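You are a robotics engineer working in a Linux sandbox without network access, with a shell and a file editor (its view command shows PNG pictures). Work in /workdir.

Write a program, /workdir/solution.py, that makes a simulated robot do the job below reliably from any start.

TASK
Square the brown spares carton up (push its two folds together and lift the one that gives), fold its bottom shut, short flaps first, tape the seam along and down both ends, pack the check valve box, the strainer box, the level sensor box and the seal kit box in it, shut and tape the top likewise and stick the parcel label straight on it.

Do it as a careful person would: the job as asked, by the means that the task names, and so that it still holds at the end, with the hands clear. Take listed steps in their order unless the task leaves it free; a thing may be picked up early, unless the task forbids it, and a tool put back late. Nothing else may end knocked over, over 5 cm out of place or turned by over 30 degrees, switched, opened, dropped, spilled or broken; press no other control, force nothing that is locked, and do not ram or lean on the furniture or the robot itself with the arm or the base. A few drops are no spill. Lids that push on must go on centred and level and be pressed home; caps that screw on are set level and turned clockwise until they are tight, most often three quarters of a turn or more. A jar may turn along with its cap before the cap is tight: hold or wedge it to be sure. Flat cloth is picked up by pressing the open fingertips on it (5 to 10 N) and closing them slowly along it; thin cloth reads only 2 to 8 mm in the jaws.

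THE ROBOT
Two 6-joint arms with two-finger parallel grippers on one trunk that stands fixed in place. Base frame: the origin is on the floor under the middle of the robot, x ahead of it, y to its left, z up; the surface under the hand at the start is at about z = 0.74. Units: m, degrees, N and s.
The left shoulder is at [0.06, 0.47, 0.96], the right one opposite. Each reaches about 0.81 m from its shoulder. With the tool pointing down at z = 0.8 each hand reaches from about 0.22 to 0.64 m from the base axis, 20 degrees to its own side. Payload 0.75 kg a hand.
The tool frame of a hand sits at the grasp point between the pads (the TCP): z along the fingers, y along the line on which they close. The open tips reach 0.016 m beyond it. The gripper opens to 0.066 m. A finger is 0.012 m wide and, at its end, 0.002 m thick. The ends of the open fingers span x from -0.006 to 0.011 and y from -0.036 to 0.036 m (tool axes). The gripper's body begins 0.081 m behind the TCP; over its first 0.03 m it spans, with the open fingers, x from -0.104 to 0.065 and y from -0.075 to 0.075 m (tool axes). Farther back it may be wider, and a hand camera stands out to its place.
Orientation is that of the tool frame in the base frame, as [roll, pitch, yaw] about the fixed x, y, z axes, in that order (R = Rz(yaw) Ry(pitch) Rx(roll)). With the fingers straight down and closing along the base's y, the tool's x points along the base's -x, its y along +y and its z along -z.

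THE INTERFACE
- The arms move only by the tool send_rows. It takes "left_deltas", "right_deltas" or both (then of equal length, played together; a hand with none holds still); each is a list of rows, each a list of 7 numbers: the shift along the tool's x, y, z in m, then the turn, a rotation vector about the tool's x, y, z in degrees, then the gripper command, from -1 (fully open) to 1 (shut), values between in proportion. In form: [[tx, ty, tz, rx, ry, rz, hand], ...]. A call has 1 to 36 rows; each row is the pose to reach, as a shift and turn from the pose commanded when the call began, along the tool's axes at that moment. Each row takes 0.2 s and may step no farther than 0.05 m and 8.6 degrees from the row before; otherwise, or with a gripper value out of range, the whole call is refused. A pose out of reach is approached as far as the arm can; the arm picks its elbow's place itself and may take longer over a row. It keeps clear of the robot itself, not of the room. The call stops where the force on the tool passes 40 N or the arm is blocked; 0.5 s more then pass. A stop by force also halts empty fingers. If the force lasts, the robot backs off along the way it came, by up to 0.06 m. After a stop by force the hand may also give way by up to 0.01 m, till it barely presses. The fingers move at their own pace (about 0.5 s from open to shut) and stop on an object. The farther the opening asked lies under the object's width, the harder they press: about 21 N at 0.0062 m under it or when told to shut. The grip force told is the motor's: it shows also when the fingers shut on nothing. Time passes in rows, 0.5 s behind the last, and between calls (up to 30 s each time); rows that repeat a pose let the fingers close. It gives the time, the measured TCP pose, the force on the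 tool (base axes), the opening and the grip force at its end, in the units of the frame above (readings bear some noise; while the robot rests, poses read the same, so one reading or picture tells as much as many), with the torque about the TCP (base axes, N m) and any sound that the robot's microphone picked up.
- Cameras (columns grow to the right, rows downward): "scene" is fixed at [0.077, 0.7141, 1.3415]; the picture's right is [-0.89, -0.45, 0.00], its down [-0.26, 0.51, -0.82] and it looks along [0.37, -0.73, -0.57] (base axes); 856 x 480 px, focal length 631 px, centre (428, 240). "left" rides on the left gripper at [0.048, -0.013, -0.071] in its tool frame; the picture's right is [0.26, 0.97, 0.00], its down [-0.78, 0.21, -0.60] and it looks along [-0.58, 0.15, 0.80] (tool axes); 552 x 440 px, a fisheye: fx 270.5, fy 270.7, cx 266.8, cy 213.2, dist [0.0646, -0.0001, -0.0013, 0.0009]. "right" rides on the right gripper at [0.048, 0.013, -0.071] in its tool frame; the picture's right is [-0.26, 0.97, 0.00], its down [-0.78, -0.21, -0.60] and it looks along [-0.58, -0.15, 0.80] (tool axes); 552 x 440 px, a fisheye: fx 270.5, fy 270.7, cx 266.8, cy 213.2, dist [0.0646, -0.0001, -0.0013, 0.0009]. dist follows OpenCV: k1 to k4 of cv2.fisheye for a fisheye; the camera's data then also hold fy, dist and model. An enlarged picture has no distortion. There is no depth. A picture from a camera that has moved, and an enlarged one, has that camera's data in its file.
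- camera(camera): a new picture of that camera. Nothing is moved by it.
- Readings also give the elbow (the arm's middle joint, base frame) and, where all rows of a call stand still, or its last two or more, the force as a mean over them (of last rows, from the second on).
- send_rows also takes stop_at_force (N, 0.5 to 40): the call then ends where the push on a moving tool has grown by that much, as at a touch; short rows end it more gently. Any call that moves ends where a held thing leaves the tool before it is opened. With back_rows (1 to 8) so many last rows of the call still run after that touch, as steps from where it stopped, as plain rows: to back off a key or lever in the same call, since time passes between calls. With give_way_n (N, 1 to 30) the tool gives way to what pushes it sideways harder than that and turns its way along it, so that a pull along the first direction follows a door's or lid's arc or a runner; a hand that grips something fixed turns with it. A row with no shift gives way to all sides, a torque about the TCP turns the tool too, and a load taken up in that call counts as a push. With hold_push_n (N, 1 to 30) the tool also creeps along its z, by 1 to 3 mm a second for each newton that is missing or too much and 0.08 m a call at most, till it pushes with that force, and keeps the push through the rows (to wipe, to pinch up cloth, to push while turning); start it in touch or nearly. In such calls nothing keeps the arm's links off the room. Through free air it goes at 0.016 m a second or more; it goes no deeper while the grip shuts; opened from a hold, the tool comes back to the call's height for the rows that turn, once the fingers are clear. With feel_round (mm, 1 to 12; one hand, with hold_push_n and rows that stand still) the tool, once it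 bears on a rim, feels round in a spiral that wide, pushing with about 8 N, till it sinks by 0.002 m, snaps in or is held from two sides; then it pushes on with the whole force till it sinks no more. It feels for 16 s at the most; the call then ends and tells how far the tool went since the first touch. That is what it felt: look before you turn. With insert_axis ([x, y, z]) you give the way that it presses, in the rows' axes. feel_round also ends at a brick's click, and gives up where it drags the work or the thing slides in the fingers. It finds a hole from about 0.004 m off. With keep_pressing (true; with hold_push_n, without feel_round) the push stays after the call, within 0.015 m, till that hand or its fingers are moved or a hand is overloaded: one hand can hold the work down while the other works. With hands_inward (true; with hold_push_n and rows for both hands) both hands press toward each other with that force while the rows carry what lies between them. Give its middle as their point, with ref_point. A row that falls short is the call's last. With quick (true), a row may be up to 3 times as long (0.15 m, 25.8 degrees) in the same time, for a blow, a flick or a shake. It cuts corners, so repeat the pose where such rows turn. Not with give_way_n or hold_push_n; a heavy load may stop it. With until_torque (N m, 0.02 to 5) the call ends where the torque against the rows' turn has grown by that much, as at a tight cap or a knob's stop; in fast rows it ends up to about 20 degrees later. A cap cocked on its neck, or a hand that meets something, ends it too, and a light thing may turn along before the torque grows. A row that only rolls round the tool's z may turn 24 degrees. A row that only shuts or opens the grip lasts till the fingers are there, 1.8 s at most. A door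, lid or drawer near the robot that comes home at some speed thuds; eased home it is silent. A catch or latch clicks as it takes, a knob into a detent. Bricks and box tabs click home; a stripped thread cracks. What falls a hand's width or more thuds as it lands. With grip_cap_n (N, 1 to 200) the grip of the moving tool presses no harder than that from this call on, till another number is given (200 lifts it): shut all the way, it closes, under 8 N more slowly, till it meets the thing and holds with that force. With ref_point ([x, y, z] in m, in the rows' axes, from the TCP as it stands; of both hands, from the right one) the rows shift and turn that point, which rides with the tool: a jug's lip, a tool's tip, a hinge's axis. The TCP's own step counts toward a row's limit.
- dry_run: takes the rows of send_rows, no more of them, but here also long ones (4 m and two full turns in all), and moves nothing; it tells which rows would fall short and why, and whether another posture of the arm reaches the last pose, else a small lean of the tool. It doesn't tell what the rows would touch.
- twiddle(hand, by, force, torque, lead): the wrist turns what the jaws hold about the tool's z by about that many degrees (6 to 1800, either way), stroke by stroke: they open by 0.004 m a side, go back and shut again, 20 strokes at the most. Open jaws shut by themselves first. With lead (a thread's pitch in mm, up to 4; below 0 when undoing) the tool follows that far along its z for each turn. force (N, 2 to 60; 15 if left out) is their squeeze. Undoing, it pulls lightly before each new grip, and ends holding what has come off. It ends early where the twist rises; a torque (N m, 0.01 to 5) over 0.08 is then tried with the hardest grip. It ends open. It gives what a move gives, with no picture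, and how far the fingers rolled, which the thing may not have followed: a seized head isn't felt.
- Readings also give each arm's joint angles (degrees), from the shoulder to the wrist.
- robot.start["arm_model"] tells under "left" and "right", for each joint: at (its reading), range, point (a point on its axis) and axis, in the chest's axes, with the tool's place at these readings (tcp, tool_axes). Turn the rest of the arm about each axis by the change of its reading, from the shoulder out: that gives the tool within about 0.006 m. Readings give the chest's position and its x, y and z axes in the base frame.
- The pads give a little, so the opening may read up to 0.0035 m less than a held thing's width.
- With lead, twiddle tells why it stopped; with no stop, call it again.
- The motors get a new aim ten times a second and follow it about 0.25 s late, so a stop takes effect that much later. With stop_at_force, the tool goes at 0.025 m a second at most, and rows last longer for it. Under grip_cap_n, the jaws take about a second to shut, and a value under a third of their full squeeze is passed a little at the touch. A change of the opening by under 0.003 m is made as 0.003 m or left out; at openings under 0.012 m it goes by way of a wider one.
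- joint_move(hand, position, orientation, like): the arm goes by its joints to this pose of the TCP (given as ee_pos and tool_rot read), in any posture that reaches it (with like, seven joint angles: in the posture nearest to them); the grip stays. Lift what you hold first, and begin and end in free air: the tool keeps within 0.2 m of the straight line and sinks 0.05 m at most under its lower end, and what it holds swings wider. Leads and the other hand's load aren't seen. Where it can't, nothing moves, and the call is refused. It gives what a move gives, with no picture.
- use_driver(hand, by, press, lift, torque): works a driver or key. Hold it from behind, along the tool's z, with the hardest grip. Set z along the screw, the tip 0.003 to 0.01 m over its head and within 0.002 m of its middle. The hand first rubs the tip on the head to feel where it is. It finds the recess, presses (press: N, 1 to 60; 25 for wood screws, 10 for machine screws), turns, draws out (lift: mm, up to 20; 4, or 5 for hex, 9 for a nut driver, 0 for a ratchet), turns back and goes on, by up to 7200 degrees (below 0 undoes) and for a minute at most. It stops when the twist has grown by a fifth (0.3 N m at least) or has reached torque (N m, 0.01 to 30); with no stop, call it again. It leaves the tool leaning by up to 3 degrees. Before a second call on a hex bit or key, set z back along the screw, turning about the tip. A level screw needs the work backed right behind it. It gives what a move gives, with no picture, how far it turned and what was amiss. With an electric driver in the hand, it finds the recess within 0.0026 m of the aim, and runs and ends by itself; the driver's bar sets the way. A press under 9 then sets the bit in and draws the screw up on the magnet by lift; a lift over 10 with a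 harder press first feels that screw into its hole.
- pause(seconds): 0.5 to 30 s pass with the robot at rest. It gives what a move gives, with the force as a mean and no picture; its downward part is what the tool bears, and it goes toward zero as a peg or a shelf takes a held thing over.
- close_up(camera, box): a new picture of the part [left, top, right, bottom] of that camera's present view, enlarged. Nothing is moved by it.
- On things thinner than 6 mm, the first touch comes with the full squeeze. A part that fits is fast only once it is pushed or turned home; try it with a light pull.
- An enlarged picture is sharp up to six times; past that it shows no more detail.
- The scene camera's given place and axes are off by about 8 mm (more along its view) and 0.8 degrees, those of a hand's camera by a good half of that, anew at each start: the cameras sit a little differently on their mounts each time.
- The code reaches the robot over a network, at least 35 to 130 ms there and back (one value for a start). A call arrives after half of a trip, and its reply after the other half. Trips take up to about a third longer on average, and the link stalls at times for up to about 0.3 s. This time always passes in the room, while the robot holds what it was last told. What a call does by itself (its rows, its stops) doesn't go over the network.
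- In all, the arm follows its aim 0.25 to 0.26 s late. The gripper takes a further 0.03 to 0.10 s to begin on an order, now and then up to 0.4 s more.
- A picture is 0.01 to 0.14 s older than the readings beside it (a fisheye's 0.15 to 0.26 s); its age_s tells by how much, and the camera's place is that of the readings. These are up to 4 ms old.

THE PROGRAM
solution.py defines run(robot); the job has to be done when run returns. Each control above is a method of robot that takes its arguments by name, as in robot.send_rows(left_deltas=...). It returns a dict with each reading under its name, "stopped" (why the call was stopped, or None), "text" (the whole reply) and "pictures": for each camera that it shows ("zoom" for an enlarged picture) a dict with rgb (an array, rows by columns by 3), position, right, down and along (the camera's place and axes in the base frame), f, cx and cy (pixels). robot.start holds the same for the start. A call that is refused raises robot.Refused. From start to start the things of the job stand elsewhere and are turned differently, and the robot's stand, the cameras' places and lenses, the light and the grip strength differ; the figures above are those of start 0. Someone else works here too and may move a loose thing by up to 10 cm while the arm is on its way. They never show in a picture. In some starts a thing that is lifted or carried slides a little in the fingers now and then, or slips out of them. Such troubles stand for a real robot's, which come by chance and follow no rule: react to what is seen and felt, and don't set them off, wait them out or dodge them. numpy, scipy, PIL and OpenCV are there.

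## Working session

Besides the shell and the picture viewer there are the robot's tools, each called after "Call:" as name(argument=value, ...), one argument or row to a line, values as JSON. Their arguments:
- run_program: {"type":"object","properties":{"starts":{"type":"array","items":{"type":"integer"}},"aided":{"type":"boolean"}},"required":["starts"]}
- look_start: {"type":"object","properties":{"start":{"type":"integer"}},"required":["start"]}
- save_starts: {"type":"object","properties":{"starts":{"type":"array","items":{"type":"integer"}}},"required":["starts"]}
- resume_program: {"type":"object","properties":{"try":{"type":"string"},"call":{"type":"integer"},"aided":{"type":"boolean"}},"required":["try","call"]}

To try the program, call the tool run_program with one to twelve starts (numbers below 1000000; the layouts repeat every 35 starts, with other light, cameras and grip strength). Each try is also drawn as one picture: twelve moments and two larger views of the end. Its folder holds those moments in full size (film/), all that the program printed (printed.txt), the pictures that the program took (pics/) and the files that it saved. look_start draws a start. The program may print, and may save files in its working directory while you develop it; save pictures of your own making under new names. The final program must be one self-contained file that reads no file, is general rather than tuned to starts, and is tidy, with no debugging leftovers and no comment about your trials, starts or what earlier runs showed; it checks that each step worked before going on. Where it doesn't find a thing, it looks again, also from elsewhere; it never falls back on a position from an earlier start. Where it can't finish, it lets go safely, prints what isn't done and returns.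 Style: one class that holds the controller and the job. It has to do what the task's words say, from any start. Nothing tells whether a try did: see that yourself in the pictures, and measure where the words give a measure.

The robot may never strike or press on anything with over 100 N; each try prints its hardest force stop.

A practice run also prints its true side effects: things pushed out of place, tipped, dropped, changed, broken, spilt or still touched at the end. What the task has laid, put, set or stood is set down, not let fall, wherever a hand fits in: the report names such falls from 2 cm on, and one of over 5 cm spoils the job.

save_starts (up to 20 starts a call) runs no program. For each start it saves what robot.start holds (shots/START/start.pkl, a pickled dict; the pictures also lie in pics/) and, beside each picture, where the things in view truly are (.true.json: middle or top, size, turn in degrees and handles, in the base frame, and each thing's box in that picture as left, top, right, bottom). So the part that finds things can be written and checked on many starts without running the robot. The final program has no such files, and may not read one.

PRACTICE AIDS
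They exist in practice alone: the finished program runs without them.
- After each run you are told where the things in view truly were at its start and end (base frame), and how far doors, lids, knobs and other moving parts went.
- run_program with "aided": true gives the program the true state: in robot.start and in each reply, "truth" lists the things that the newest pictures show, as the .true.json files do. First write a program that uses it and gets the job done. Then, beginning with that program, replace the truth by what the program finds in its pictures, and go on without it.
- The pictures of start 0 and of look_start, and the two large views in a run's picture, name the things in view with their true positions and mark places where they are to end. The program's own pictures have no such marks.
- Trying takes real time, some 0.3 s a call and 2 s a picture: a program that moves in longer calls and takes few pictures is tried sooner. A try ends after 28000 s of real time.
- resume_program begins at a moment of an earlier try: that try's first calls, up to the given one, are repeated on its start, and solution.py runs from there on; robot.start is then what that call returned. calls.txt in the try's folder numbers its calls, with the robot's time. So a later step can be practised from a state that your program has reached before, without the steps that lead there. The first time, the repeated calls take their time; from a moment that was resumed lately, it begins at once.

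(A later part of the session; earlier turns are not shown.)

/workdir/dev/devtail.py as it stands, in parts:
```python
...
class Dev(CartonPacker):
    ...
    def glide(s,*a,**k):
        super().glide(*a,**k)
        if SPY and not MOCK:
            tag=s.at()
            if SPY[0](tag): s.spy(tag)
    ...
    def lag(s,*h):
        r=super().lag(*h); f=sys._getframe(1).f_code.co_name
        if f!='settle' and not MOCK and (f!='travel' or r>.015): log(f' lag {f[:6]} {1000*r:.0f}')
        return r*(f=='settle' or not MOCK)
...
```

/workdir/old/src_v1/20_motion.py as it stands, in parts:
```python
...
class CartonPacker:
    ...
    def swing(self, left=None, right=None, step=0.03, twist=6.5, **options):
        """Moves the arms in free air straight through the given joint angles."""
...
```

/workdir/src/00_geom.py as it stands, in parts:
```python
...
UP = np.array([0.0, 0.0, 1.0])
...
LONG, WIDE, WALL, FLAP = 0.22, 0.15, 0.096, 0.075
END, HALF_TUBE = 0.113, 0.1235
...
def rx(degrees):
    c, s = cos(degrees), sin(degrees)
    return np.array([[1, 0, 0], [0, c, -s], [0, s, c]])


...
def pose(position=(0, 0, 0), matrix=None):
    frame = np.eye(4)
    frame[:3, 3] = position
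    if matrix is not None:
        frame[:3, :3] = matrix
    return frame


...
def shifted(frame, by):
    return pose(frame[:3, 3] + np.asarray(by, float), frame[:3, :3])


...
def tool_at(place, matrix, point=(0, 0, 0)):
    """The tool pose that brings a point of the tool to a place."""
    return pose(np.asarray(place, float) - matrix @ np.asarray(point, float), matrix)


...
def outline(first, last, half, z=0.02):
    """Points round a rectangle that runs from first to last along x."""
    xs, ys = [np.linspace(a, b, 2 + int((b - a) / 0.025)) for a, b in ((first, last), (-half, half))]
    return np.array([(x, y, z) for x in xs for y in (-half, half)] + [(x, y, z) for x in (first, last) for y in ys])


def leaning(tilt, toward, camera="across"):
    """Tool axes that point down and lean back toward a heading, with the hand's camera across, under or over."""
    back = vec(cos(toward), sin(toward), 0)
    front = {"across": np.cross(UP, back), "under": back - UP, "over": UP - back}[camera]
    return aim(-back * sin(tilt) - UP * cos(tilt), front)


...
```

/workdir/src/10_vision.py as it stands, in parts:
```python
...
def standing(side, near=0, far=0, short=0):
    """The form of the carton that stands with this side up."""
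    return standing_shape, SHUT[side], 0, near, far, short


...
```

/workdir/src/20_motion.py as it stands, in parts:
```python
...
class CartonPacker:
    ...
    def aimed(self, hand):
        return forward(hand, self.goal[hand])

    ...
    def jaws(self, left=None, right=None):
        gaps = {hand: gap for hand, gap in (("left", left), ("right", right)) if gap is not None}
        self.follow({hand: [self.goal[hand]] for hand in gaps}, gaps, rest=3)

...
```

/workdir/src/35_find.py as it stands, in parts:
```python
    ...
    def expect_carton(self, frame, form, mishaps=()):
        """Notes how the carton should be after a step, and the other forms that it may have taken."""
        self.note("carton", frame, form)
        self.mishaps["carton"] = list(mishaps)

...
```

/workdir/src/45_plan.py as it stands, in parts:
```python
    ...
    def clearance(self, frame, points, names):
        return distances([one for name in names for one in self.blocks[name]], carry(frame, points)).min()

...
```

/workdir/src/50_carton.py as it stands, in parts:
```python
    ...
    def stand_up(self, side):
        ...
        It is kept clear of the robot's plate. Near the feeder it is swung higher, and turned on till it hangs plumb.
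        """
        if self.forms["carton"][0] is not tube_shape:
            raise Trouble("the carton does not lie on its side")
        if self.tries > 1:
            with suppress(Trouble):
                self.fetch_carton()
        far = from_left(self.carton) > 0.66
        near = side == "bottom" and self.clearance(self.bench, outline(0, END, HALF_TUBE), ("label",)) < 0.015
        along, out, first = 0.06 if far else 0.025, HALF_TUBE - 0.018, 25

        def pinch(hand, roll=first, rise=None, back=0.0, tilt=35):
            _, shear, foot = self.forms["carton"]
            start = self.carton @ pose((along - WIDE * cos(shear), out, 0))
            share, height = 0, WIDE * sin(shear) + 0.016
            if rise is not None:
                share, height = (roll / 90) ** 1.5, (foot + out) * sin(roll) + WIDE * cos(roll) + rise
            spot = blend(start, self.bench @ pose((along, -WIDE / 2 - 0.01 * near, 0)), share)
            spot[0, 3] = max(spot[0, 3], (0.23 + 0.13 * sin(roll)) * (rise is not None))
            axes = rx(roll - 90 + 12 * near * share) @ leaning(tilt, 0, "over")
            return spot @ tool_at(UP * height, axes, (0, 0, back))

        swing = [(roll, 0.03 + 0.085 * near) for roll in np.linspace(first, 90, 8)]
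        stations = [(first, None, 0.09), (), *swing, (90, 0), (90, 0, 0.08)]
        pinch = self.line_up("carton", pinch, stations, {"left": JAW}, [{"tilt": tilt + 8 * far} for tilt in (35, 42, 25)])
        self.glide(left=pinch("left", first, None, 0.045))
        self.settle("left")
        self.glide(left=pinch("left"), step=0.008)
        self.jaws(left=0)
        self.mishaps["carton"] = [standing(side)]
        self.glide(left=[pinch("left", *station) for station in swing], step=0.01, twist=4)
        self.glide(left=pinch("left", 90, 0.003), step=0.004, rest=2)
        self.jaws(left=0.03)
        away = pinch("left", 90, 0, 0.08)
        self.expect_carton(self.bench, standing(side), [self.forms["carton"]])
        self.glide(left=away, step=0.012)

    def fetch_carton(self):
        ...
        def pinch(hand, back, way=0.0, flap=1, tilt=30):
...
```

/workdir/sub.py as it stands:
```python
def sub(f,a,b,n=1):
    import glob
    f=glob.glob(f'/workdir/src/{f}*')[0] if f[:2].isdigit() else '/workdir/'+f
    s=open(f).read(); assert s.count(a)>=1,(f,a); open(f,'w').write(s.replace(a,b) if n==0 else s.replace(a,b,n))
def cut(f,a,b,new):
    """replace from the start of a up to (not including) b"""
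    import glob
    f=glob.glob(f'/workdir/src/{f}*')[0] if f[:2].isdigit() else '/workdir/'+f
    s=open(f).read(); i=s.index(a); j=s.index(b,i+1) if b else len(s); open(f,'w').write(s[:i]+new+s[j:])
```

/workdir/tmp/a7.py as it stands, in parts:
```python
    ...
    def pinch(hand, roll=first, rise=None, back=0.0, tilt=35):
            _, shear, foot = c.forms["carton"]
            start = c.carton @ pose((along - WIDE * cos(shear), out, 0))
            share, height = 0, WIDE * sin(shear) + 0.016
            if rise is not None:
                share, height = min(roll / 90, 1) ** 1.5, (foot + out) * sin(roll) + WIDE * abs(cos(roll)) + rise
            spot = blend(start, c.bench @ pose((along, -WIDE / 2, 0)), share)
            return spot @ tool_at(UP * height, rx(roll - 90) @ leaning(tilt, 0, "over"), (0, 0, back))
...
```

Call:
resume_program(
  try="071_start158",
  call=112,
  aided=true,
)

```text
start 158: the program ran to its end; ended at 673 s after 161 calls; force stops 0; side effects: none; picture: runs/072_start158/film.png
truly, at the start (base frame, m): brown spares carton middle [0.328, -0.2, 0.742], turned -90.0 degrees; check valve box middle [0.625, 0.08, 0.757], turned -113.0 degrees; brown spares carton inside top [0.286, -0.201, 0.818], turned -90.0 degrees; strainer box middle [0.472, 0.209, 0.76], turned 97.0 degrees; level sensor box middle [0.381, 0.194, 0.755], turned -120.0 degrees; seal kit box middle [0.28, 0.061, 0.754], turned 90.0 degrees; parcel label middle [0.454, 0.062, 0.815], turned -117.0 degrees; brown spares carton front top flap middle [0.414, -0.2, 0.742], turned to 0.0 degrees (shut 90.0, open 0.0); brown spares carton left top flap middle [0.41, -0.165, 0.748], turned to 0.0 degrees (shut 90.0, open 0.0); brown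 spares carton back top flap middle [0.415, -0.35, 0.751], turned to 0.0 degrees (shut 90.0, open 0.0); brown spares carton left wall middle [0.328, -0.165, 0.748], turned to 2.0 degrees (shut 90.0, open 0.0); brown spares carton back wall middle [0.329, -0.35, 0.751], turned to 178.0 degrees (shut 90.0, open 0.0); brown spares carton front bottom flap middle [0.242, -0.201, 0.742], turned to 0.0 degrees (shut 90.0, open 0.0); brown spares carton left bottom flap middle [0.245, -0.166, 0.748], turned to 0.0 degrees (shut 90.0, open 0.0); brown spares carton back bottom flap middle [0.242, -0.351, 0.751], turned to 0.0 degrees (shut 90.0, open 0.0); label feeder middle [0.478, 0.051, 0.777], turned -117.0 degrees
truly, at the end (base frame, m): brown spares carton middle [0.375, -0.054, 0.79], turned -74.0 degrees; check valve box middle [0.404, 0.302, 0.757], turned -166.0 degrees; brown spares carton inside top [0.301, -0.074, 0.748], turned -74.0 degrees; strainer box middle [0.472, 0.209, 0.76], turned 97.0 degrees; level sensor box middle [0.381, 0.194, 0.755], turned -120.0 degrees; seal kit box middle [0.504, 0.341, 0.754], turned 174.0 degrees; parcel label middle [0.454, 0.062, 0.815], turned -117.0 degrees; brown spares carton left top flap middle [0.271, 0.031, 0.872], turned to 1.2 degrees (shut 90.0, open 0.0); brown spares carton back top flap middle [0.228, -0.098, 0.876], turned to 0.8 degrees (shut 90.0, open 0.0); brown spares carton right top flap middle [0.331, -0.183, 0.872], turned to 0.2 degrees (shut 90.0, open 0.0); brown spares carton front top flap middle [0.376, -0.053, 0.876], turned to -1.3 degrees (shut 90.0, open 0.0); brown spares carton left wall middle [0.271, 0.032, 0.79], turned to 88.7 degrees (shut 90.0, open 0.0); brown spares carton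 back wall middle [0.228, -0.098, 0.79], turned to 91.3 degrees (shut 90.0, open 0.0); brown spares carton right wall middle [0.331, -0.184, 0.79], turned to 88.7 degrees (shut 90.0, open 0.0); brown spares carton left bottom flap middle [0.282, -0.005, 0.746], turned to 89.8 degrees (shut 90.0, open 0.0); brown spares carton right bottom flap middle [0.32, -0.147, 0.746], turned to 89.8 degrees (shut 90.0, open 0.0)
truly, parts that move: brown spares carton front top flap turns from 90 (shut) to 0 (open) degrees: 0 at the start, -12.9 to 0.5 on the way, -1.3 at the end; brown spares carton left top flap turns from 90 (shut) to 0 (open) degrees: 0 at the start, 0 to 1.2 on the way, 1.2 at the end; brown spares carton back top flap turns from 90 (shut) to 0 (open) degrees: 0 at the start, 0 to 1.3 on the way, 0.8 at the end; brown spares carton left wall turns from 90 (shut) to 0 (open) degrees: 2 at the start, 2 to 135.1 on the way, 88.7 at the end; brown spares carton back wall turns from 90 (shut) to 0 (open) degrees: 178 at the start, 45 to 178 on the way, 91.3 at the end; brown spares carton front bottom flap turns from 90 (shut) to 0 (open) degrees: 0 at the start, -3.9 to 90.3 on the way, 90.1 at the end; brown spares carton left bottom flap turns from 90 (shut) to 0 (open) degrees: 0 at the start, 0 to 147.1 on the way, 89.8 at the end; brown spares carton back bottom flap turns from 90 (shut) to 0 (open) degrees: 0 at the start, -12 to 90.3 on the way, 90.1 at the end
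```

```bash
cd /workdir; cut -c1-200 runs/072_start158/log.txt; echo; sed -n '/== survey/,/== square/p' runs/071_start156/log.txt | cut -c1-160; cat src/55_boxes.py
```

```text
 [115] carto clo 27/43/20/44 mv -65,-48,-3 err -66,-45,-2,-2 form [104] w92 B0/0/-0/0 T./0/-0/.
 [119] carto ins 87 mv -0,0,0 err -2,4,4,1 form [92] w92 B0/0/-0/0 T./0/-0/-0
  <123> stand_up28 le 1,1,1 re 0,-0,-2 C 2,-4,-2 y-1 t0 w92 B0/0/-0/0 T./0/-0/.  o66
  <125> stand_up30 le 1,-0,1 re 0,-0,-2 C 2,-4,-2 y-1 t0 w92 B0/0/-0/0 T./0/-0/.  o66
  <129> stand_up33 le 0,-1,1 re 0,-0,-2 C 139,80,250 y7 t99 w91 B0/-2/-0/0 T./0/-0/.  o3
  <131> stand_up34 le -0,-2,5 re -0,-1,-1 C 137,79,143 y7 t99 w91 B0/-2/-0/0 T./0/-0/.  o3
  <134> stand_up38 le -1,-0,-1 re -0,-0,-1 C 34,82,120 y-11 t88 w90 B0/-2/-0/0 T./0/-0/.  o30
 [138] carto ins 55 mv 18,12,-10 err -2,4,-0,1 form [1, -3, -1, 1] w90 B0/-2/-0/0 T0/./-0/-0
== stand tries 1 call 138 t 305 wall 297
 [142] carto clo 66 mv -1,-2,-0 err -3,2,-2,1 form [0, -3, 0, 1] w90 B0/-2/-0/0 T././-0/-0
 [155] carto ins 59 mv -1,1,1 err -3,1,-2,0 form [2, -6, 1, 83] w89 B0/-1/89/87 T0/0/0/0
== shortsb tries 1 call 155 t 370 wall 374
 [159] carto clo 49/39/36/52/18/22/45/18/36/21/34/23 mv -0,-5,0 err -3,-4,-4,1 form [2, -8, 4, 83] w89 B0/-1/89/87 T././0/0
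 lag gives 6
 lag gives 7
 lag gives 6
 lag gives 6
 [181] carto ins 78 mv 0,2,-5 err 0,5,1,-1 form [1, 90, 89, 90] w89 B90/90/90/90 T-0/1/0/.
 [183] gun clo 66 mv -2,1,-0 err -4,-1,0,0
 [189] held -48,-13,-8 [-3.  -0.6  1.8] roller mv 3,-12,2 err c -5,-4,-2 h -9,1,0
 ~ 193 tape_sea45 1rip
 ~ 194 tape_sea46 2rip
 ~ 197 tape_sea48 1rip
 ~ 198 tape_sea49 2rip
 ~ 202 tape_sea55 4rip
 ~ 207 tape_sea59 1rip
 ~ 211 tape_sea63 1snap
 [213] held -49,-12,-8 [ 1.  -0.2 -1. ] roller mv 1,5,-0 err c -4,-1,-0 h -9,3,-0
 [222] carto ins 62 mv 0,-1,0 err -0,4,2,-0 form [1, 89, 92, 90] w89 B90/90/90/90 T-0/1/0/.
 [222] tape 1.00
 [224] tape 1.00
 [226] tape 1.00
== tapeb tries 1 call 226 t 579 wall 681
 [228] gun ins 69 mv 2,-2,0 err -4,-1,-0,-0
 [230] gun ins 67 mv -0,0,0 err -4,-1,-0,-0
== aside tries 1 call 230 t 584 wall 687
 [234] carto clo 60 mv -0,0,1 err -1,4,1,0 form [2, 91, 94, 90] w89 B90/90/90/90 T././0/0
 hold 228
 hold 227
 [248] carto ins 82 mv -4,4,1 err -5,4,1,-0 form [92] w89 B90/90/90/90 T-0/1/0/0
== lay tries 1 call 248 t 627 wall 738
 [251] carto clo 56 mv -37,-23,-11 err -42,-19,-4,-11 form [93] w89 B90/./90/. T-0/1/0/0
 [255] carto ins 70 mv -1,3,0 err -6,7,2,0 form [91] w89 B90/90/90/90 T-0/./0/0
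  <259> stand_up28 le 2,-0,0 re -0,-1,0 C 6,-7,153 y-0 t180 w89 B90/./90/. T-0/1/0/0  o66
  <261> stand_up30 le 1,-0,1 re -0,-0,0 C 6,-7,153 y-0 t180 w89 B90/./90/. T-0/1/0/0  o66
  <264> stand_up33 le -11,4,37 re -1,0,2 C 14,-66,106 y-2 t106 w89 B90/./90/. T-11/1/0/0  o3
  <266> stand_up34 le -16,-2,60 re -1,0,2 C 14,-70,102 y-1 t103 w89 B90/./90/. T-6/1/0/0  o3
 ~ 267 stand_up35 1thud
  <269> stand_up38 le -1,-1,-2 re -1,1,3 C -2,-76,50 y6 t90 w89 B90/./90/. T-1/1/1/0  o30
 [273] carto ins 76 mv -12,4,6 err -1,4,1,-0 form [-1, 0, -1, 1] w89 B90/90/90/90 T-1/1/1/0
== upright tries 1 call 273 t 672 wall 793

== survey tries 1 call 45 t 110 wall 158
 places [(0.37, -0.12, 84), (0.36, -0.09, 93), (0.36, -0.05, 100)] edge 0.22
 [47] strai clo 53 mv -1,-1,1
 [49] strai con 48 mv -0,-0,0
 lag take_b 2
 lag releas 3
 [63] check clo 77 mv -1,2,0
 [65] check con 73 mv -0,0,1
 lag take_b 1
 lag releas 2
 [76] level clo 48/10/48/14 mv -2,-2,-1
 [84] level ins 2/34/15/10 mv -51,26,-6
 [87] level clo 48/48/12/12 mv 2,-2,2
 [96] level ins 2/16/31/10 NO
 [98] level ins 1/50/13/13 mv -94,8,-0
 [100] level clo 55 mv -3,-2,0
 [106] level ins 0/0/0/0 NO
 [108] level ins 0/4/0/1 NO
 [112] level ins 0/32/28/15 mv -182,-31,-10
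 [114] level ins 37/40/18/11 mv -5,-2,7
 TROUBLE 114 the level sensor box is out of reach ['open_tub2131', 'clear_bo1773', 'move_box1763']
 [121] carto ins 92 mv -0,1,-0
 places [(0.37, -0.12, 84), (0.36, -0.09, 93), (0.36, -0.05, 100)] edge 0.22
 [124] level clo 47/47/4/12 mv 4,-2,3
 [131] level ins 0/10/11/3 NO
 [133] level ins 0/14/9/6 NO
 [137] level ins 0/39/15/17 mv -140,67,3
 [139] level ins 40/35/17/17 mv -2,3,-8
 [142] level clo 47/47/19/6 mv 3,-3,2
 [152] level ins 0/41/14/11 mv -83,31,-4
 [155] level clo 48/49/8/6 mv 4,-4,3
 [163] level ins 0/31/14/9 NO
 [165] level ins 0/38/17/17 mv -99,38,-3
 TROUBLE 165 the level sensor box is out of reach ['open_tub2131', 'clear_bo1773', 'move_box1763']
 [172] carto ins 91 mv 0,0,0
 places [(0.37, -0.12, 84), (0.36, -0.09, 93), (0.36, -0.05, 100)] edge 0.22
 [175] level clo 47/46/9/7 mv -2,-0,1
 [184] level ins 0/33/21/9 NO
 [186] level ins 0/38/13/17 mv -99,34,-1
 [189] level clo 51/50/15/7 mv -1,2,-0
 [196] level ins 2/13/39/12 mv -54,16,-4
 [199] level clo 45/45/25/29 mv 3,-1,3
 [209] level ins 0/11/13/7 NO
 [211] level ins 0/13/12/10 NO
 [215] level ins 0/16/15/35 mv -146,43,-13
 [217] level ins 37/39/11/12 mv -2,4,9
 TROUBLE 217 the level sensor box is out of reach ['open_tub2131', 'clear_bo1773', 'move_box1763']
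 [224] carto ins 92 mv 0,-0,0
 places [(0.37, -0.12, 84), (0.36, -0.09, 93), (0.36, -0.05, 100)] edge 0.22
 [227] level clo 46/46/11/13 mv -0,-4,3
 [235] level ins 0/12/14/11 NO
 [237] level ins 0/13/21/16 NO
 [241] level ins 0/47/24/11 mv -142,43,-2
 [243] level ins 38/39/10/12 mv -4,0,-1
 [246] level clo 50/10/49/11 mv 2,-5,3
 [255] level ins 0/16/10/4 NO
 [257] level ins 0/14/22/11 NO
 [261] level ins 0/53/22/18 mv -151,44,0
 [263] level ins 38/42/11/12 mv -3,-2,-3
 [265] level clo 45/19/9/34 mv 0,-2,0
 [271] level ins 48/48/8/6 mv -7,8,-2
 [273] level clo 63 mv -0,-2,2
 [277] level con 62 mv -0,-1,0
 lag take_b 1
 lag releas 1
 [292] carto clo 88 mv -0,-2,-0
 [302] carto clo 79 mv -2,-4,-0
 [320] carto ins 88 mv -16,7,-1 form [92] w. B./././. T./././.
== square tries 4 call 320 t 767 wall 710
    # ---- boxes

    def size(self, name):
        """Length, width and height of a box as it lies."""
        frame, half, _ = built(self.forms[name])[0]
        return 2 * np.abs(frame[:3, :3] @ half)

    def footprint(self, name):
        length, width, _ = self.size(name)
        return outline(-length / 2, length / 2, width / 2, 0)

    def may_have_toppled(self, name):
        toppled = partial(box_shape, name, True) if name in BOXES else upturned_gun_shape
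        self.forms[name] = MODELS[name][:1]
        self.mishaps[name] = [self.forms[name], (toppled,)]

    def choose_grip(self, name, tilts, along=0.0, leans=(0,)):
        """The easiest grip across a box's width, as (cost, tool pose in the box's frame); the first tilt is best."""
        _, width, height = self.size(name)
        choices = [(roll, tilt, lean) for roll in ROLLS for tilt in tilts for lean in leans]
        grips = [roll @ pose((along, 0, height - 0.005), rx(lean) @ leaning(tilt, 0, "under"))
                 for roll, tilt, lean in choices]
        ways = [descent(self.things[name] @ grip) for grip in grips]
        costs = [abs(tilt - tilts[0]) / 15 + abs(lean) / 6 for _, tilt, lean in choices]
        cost, which, _ = self.easiest("left", ways, costs, (name,), width + 0.02)
        return cost, None if which is None else grips[which]

    def take_box(self, name, choose):
        """Picks a box up with the grip that choose() gives."""

        def approach():
            held = choose()[1]
            if held is None:
                raise Trouble(f"the {name} box is out of reach")
            self.approach("left", descent(self.things[name] @ held), gap=self.size(name)[1] + 0.02, without=(name,))
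            return held

        held = self.close_in(name, ["left"], approach)
        grip, width = self.things[name] @ held, self.size(name)[1]
        self.glide(left=[shifted(grip, UP * rise) for rise in (0.06, 0.035)])
        self.settle("left")
        self.confirm(name, "left")
        self.glide(left=grip, step=0.008)
        self.settle("left")
        if self.lag("left") < 0.009:
            self.jaws(left=0)
        if abs(self.opening("left") - width + 0.002) > 0.005:
            self.may_have_toppled(name)
            raise Trouble(f"the fingers missed the {name} box")
        self.hold("left", name, held, self.footprint(name))
        self.back_off("left", UP * 0.06)

    def release_box(self, name, room, within):
        """Opens the jaws a little wider than the box, once it is felt to be still held and near its place."""
        width = self.size(name)[1]
        if self.opening("left") < width / 2 or self.lag("left") > within:
            raise Trouble(f"the {name} box did not get to its place")
        self.jaws(left=width + room)
        self.unload("left")

    def put_box(self):
        """Puts the held box on a free spot, turned so that it is easy to pack from there."""
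        name, held = self.holding["left"], self.held["left"]
        spot = self.free_spot(name)
        spots = [spot @ pose(matrix=rz(angle)) @ roll for angle in (0, 15, -15) for roll in ROLLS]
        spot = spots[self.approach("left", *[[shifted(spot @ held, UP * 0.07), spot @ held] for spot in spots], without=())]
        self.glide(left=shifted(spot @ held, UP * 0.025))
        self.settle("left")
        self.glide(left=shifted(spot @ held, UP * 0.001), step=0.005)
        self.release_box(name, 0.018, within=0.04)
        self.note(name, spot)
        self.may_have_toppled(name)
        self.back_off("left", UP * 0.07)

    def drag_box(self, name, choose):
        """Drags a box under a fingertip of either hand, to a place where choose() finds an easier grip."""
        start, height, others = self.things[name], self.size(name)[2], self.obstacles((name, "table"))
        toward, ring = {hand: heading(SHOULDER[hand] - start[:3, 3]) for hand in SIDE}, carry(start, self.footprint(name))
        stations = [(0.07, 0.3), (0,), (0, 0.5), (0, 1), (0.06, 1)]
        styles = [{"tilt": tilt, "swing": swing} for swing in (0, -25, 25) for tilt in (45, 58, 33)]

        def finger(pull, hand, rise, share=0.0, tilt=55, swing=0):
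            box = self.things[name]
            spot = carry(box, (0.012 * np.sign(box[:3, 0] @ pull), 0, height))
            return tool_at(spot + UP * rise + pull * share, leaning(tilt, toward[hand] + swing), (0, 0, TIP))

        def drawback(pull):
            way = np.vstack([ring + pull * share for share in np.linspace(0.3, 1, 5)])
            blocked = max(0, 0.015 - distances(others, way).min(), 0.02 - self.inside(way)) / 0.002
            if blocked > 6:
                return 100 + blocked
            self.things[name] = shifted(start, pull)
            grip = min(choose()[0], 20 + (from_left(self.things[name]) + 0.04) / 0.03)
            self.things[name] = start
            return blocked + grip + np.linalg.norm(pull) / 0.08

        def effort(pull, hand):
            ways = [[finger(pull, hand, *station, **style) @ roll for station in stations]
                    for style in styles for roll in ROLLS]
            return 2 * self.easiest(hand, ways, without=(name,), gap=0)[0] - SIDE[hand]

        pulls = [rz(toward["left"] + swing)[:, 0] * far for swing in range(-80, 81, 20) for far in (0.06, 0.11, 0.16)]
        costs = [drawback(pull) for pull in pulls]
        options = [(costs[i] + effort(pulls[i], hand), pulls[i], hand) for i in np.argsort(costs)[:9] for hand in SIDE]
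        _, pull, hand = min(options, key=lambda option: option[0])
        drag = self.line_up(name, partial(finger, pull), stations, {hand: 0}, styles)
        self.both(drag, [(0.015,)], [hand])
        self.settle(hand)
        self.both(drag, [(0,)], [hand], step=0.003, pushes={hand: -UP * 4})
        self.both(drag, [(0, 1)], [hand], step=0.005)
        self.back_off(hand, UP * 0.06)
        self.note(name, shifted(self.things[name], pull))
        self.park("right")

    def move_box(self, name):
        choose = partial(self.choose_grip, name, (15, 0, 28, 40, 50), leans=(0, 12, -12))
        for _ in range(3):
            if choose()[0] > 9:
                self.drag_box(name, choose)
                self.inspect(name, "left")
        self.take_box(name, choose)
        self.put_box()

    def in_the_way(self, name):
        return distances(self.work_area(), carry(self.things[name], self.footprint(name))).min() < 0

    def clear_boxes(self):
        """Moves the boxes that lie where the carton is worked on, or that could not be packed from where they lie."""
        for name in sorted(BOXES, key=lambda name: from_left(self.things[name])):
            if self.in_the_way(name) or self.packing_grip(name)[0] > 4:
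                self.move_box(name)

    @staticmethod
    def packing_style(name):
        """The hand's tilt and its place along the box, so that it fits between the short flaps."""
        return (31, 0.018) if SLOTS[name][0] < 0 else (15, -0.007)

    def packing_grip(self, name):
        tilt, along = self.packing_style(name)
        return self.choose_grip(name, (tilt, tilt - 9, tilt + 9), along)

    def pack(self, name):
        if self.tries:
            self.inspect(name, "left")
        if self.packing_grip(name)[0] > 6:
            self.move_box(name)
        self.inspect("carton", "left")
        self.take_box(name, partial(self.packing_grip, name))
        (tilt, along), (x, y) = self.packing_style(name), SLOTS[name]
        grip = pose((along, 0, self.size(name)[2] - 0.005), leaning(tilt, 0, "under"))

        def slot(rise, share=1.0):
            high = max(0, rise - 0.11) / 0.08
            axes = ry(16 * high) @ rx(11 * np.sign(y) * (1 - high))
            place = (x * np.interp(rise, (0.045, 0.06, 0.11, 0.19), (1, 0.86, 0.86, 0.68)), y * share, 0.033 + rise)
            return self.carton @ pose(place, axes) @ pose((0, 0, -0.017)) @ grip

        self.approach("left", [slot(0.19), slot(0.11), slot(0)])
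        self.glide(left=slot(0.11))
        self.settle("left")
        self.glide(left=slot(0.06), step=0.01)
        self.settle("left")
        self.glide(left=[slot(0.045), slot(0)], step=0.004)
        self.release_box(name, 0.007, within=0.015)
        del self.things[name]
        self.glide(left=[slot(0.04, 0.85), slot(0.11, 0.7), slot(0.19, 0.6)], step=0.012)

    def in_carton(self, name, views):
        """Whether pictures show a fair patch of a box's colour inside the carton."""
        length, width, height = BOXES[name]
        cells = carry(self.carton, grid((-0.105, -0.07), (0.105, 0.07), 0.004) + UP * (height + 0.005))
        colour = COLOUR[box_shape(name)[0][2]]
        shown = np.any([likeness(tints_at(view, project(view, cells[None]))[0], colour) > 0.7 for view in views], 0)
        return shown.sum() * 0.004 ** 2 > 0.25 * length * width
```

```bash
cd /workdir; ./pm 072_start158 2 0.75 261 264 266 269 2>&1 | tail -2; sed -n '/^26[0-9] /p' runs/072_start158/calls.txt | head; tail -8 runs/072_start158/calls.txt; grep -h "thud" runs/069*/log.txt runs/071*/log.txt
```

```text
260 652.2 s send_rows
261 652.3 s close_up
262 654.0 s send_rows
263 661.0 s send_rows
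264 661.1 s close_up
265 663.5 s send_rows
266 663.5 s close_up
267 665.1 s send_rows
268 667.2 s send_rows
269 667.3 s close_up
266 663.5 s close_up
267 665.1 s send_rows
268 667.2 s send_rows
269 667.3 s close_up
270 669.3 s send_rows
271 669.3 s camera
272 672.5 s send_rows
273 672.6 s camera
```

View /workdir/tmp/m.png

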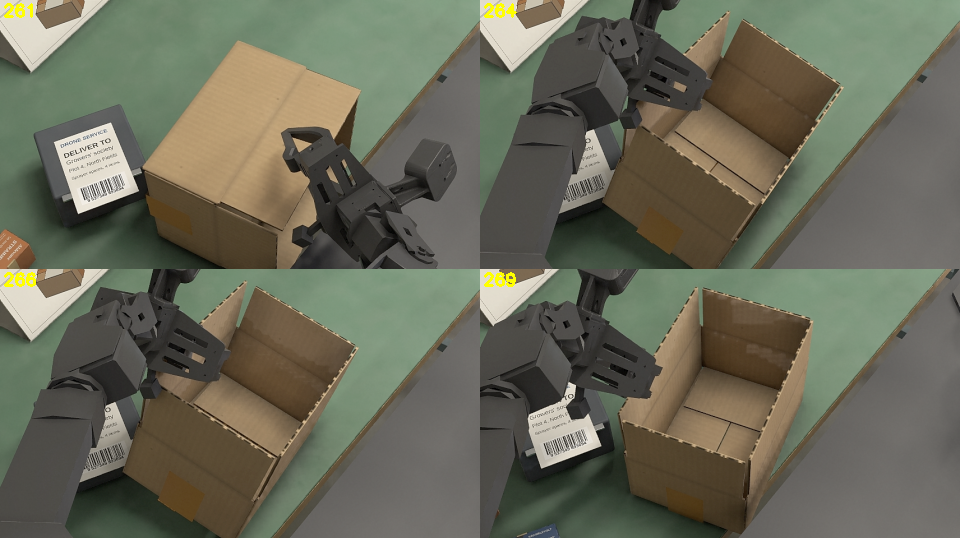

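```bash
cd /workdir; cat > tmp/e34.py <<'E'
from sub import *
sub('50','''        near = side == "bottom" and self.clearance(self.bench, outline(0, END, HALF_TUBE), ("label",)) < 0.015
        along, out, first = 0.06 if far else 0.025, HALF_TUBE - 0.018, 25
''','''        near = self.clearance(self.bench, outline(0, END, HALF_TUBE), ("label",)) < 0.015
        along, out, first, plumb = 0.06 if far else 0.025, HALF_TUBE - 0.018, 25, near * (11 if side == "top" else 4)
''')
sub('50','''-WIDE / 2 - 0.01 * near, 0)), share)''','''-WIDE / 2, 0)), share)''')
sub('50','''            axes = rx(roll - 90 + 12 * near * share) @ leaning(tilt, 0, "over")
            return spot @ tool_at(UP * height, axes, (0, 0, back))
''','''            return spot @ tool_at(UP * height, rx(roll - 90 + plumb * share) @ leaning(tilt, 0, "over"), (0, 0, back))
''')
sub('50','''        self.glide(left=pinch("left", 90, 0.003), step=0.004, rest=2)
        self.jaws(left=0.03)
        away = pinch("left", 90, 0, 0.08)
        self.expect_carton(self.bench, standing(side), [self.forms["carton"]])
        self.glide(left=away, step=0.012)
''','''        for inward in (0, 0.02):
            landing = [shifted(pinch("left", *station), inward * self.bench[:3, 1]) for station in (swing[-1], (90, 0.003))]
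            self.glide(left=landing, step=0.004, rest=2)
            if self.lag("left") < 0.025:
                break
        self.jaws(left=0.03)
        self.expect_carton(self.bench, standing(side), [self.forms["carton"]])
        self.glide(left=self.aimed("left") @ pose((0, 0, -0.08)), step=0.012)
''')
E
PYTHONPATH=. python3 tmp/e34.py; ./pm 071_start156 3 0.75 76 84 87 98 100 112 124 137 142 265 271 273 2>&1 | tail -2;  sed -n '/== survey/,/== square/p' runs/069_start121/log.txt | cut -c1-160 | head -24
```

```text
== survey tries 1 call 45 t 102 wall 145
 places [(0.37, -0.12, 84), (0.36, -0.09, 93), (0.36, -0.05, 100)] edge 0.22
 [47] strai clo 57 mv -0,-1,0
 [49] strai con 56 mv 1,-0,-0
 lag take_b 1
 lag releas 3
 [60] check clo 74 mv -2,1,0
 [62] check con 73 mv 1,0,0
 lag take_b 2
 lag releas 3
 [73] level clo 53/52/9/18 mv -2,-2,0
 [80] level ins 2/45/11/10 mv -39,-15,-3
 [83] level clo 57 mv 4,-6,2
 [92] level ins 37/50/9/9 mv -3,12,-24
 [94] level clo 65 mv -0,-2,3
 [99] level con 61 mv 0,-0,0
 lag take_b 2
 lag releas 1
 [115] carto clo 77 mv 0,1,-0
 [126] carto clo 82 mv -3,-1,-0
 [145] carto ins 90 mv -18,2,0 form [92] w. B./././. T./././.
== square tries 1 call 145 t 334 wall 374
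```

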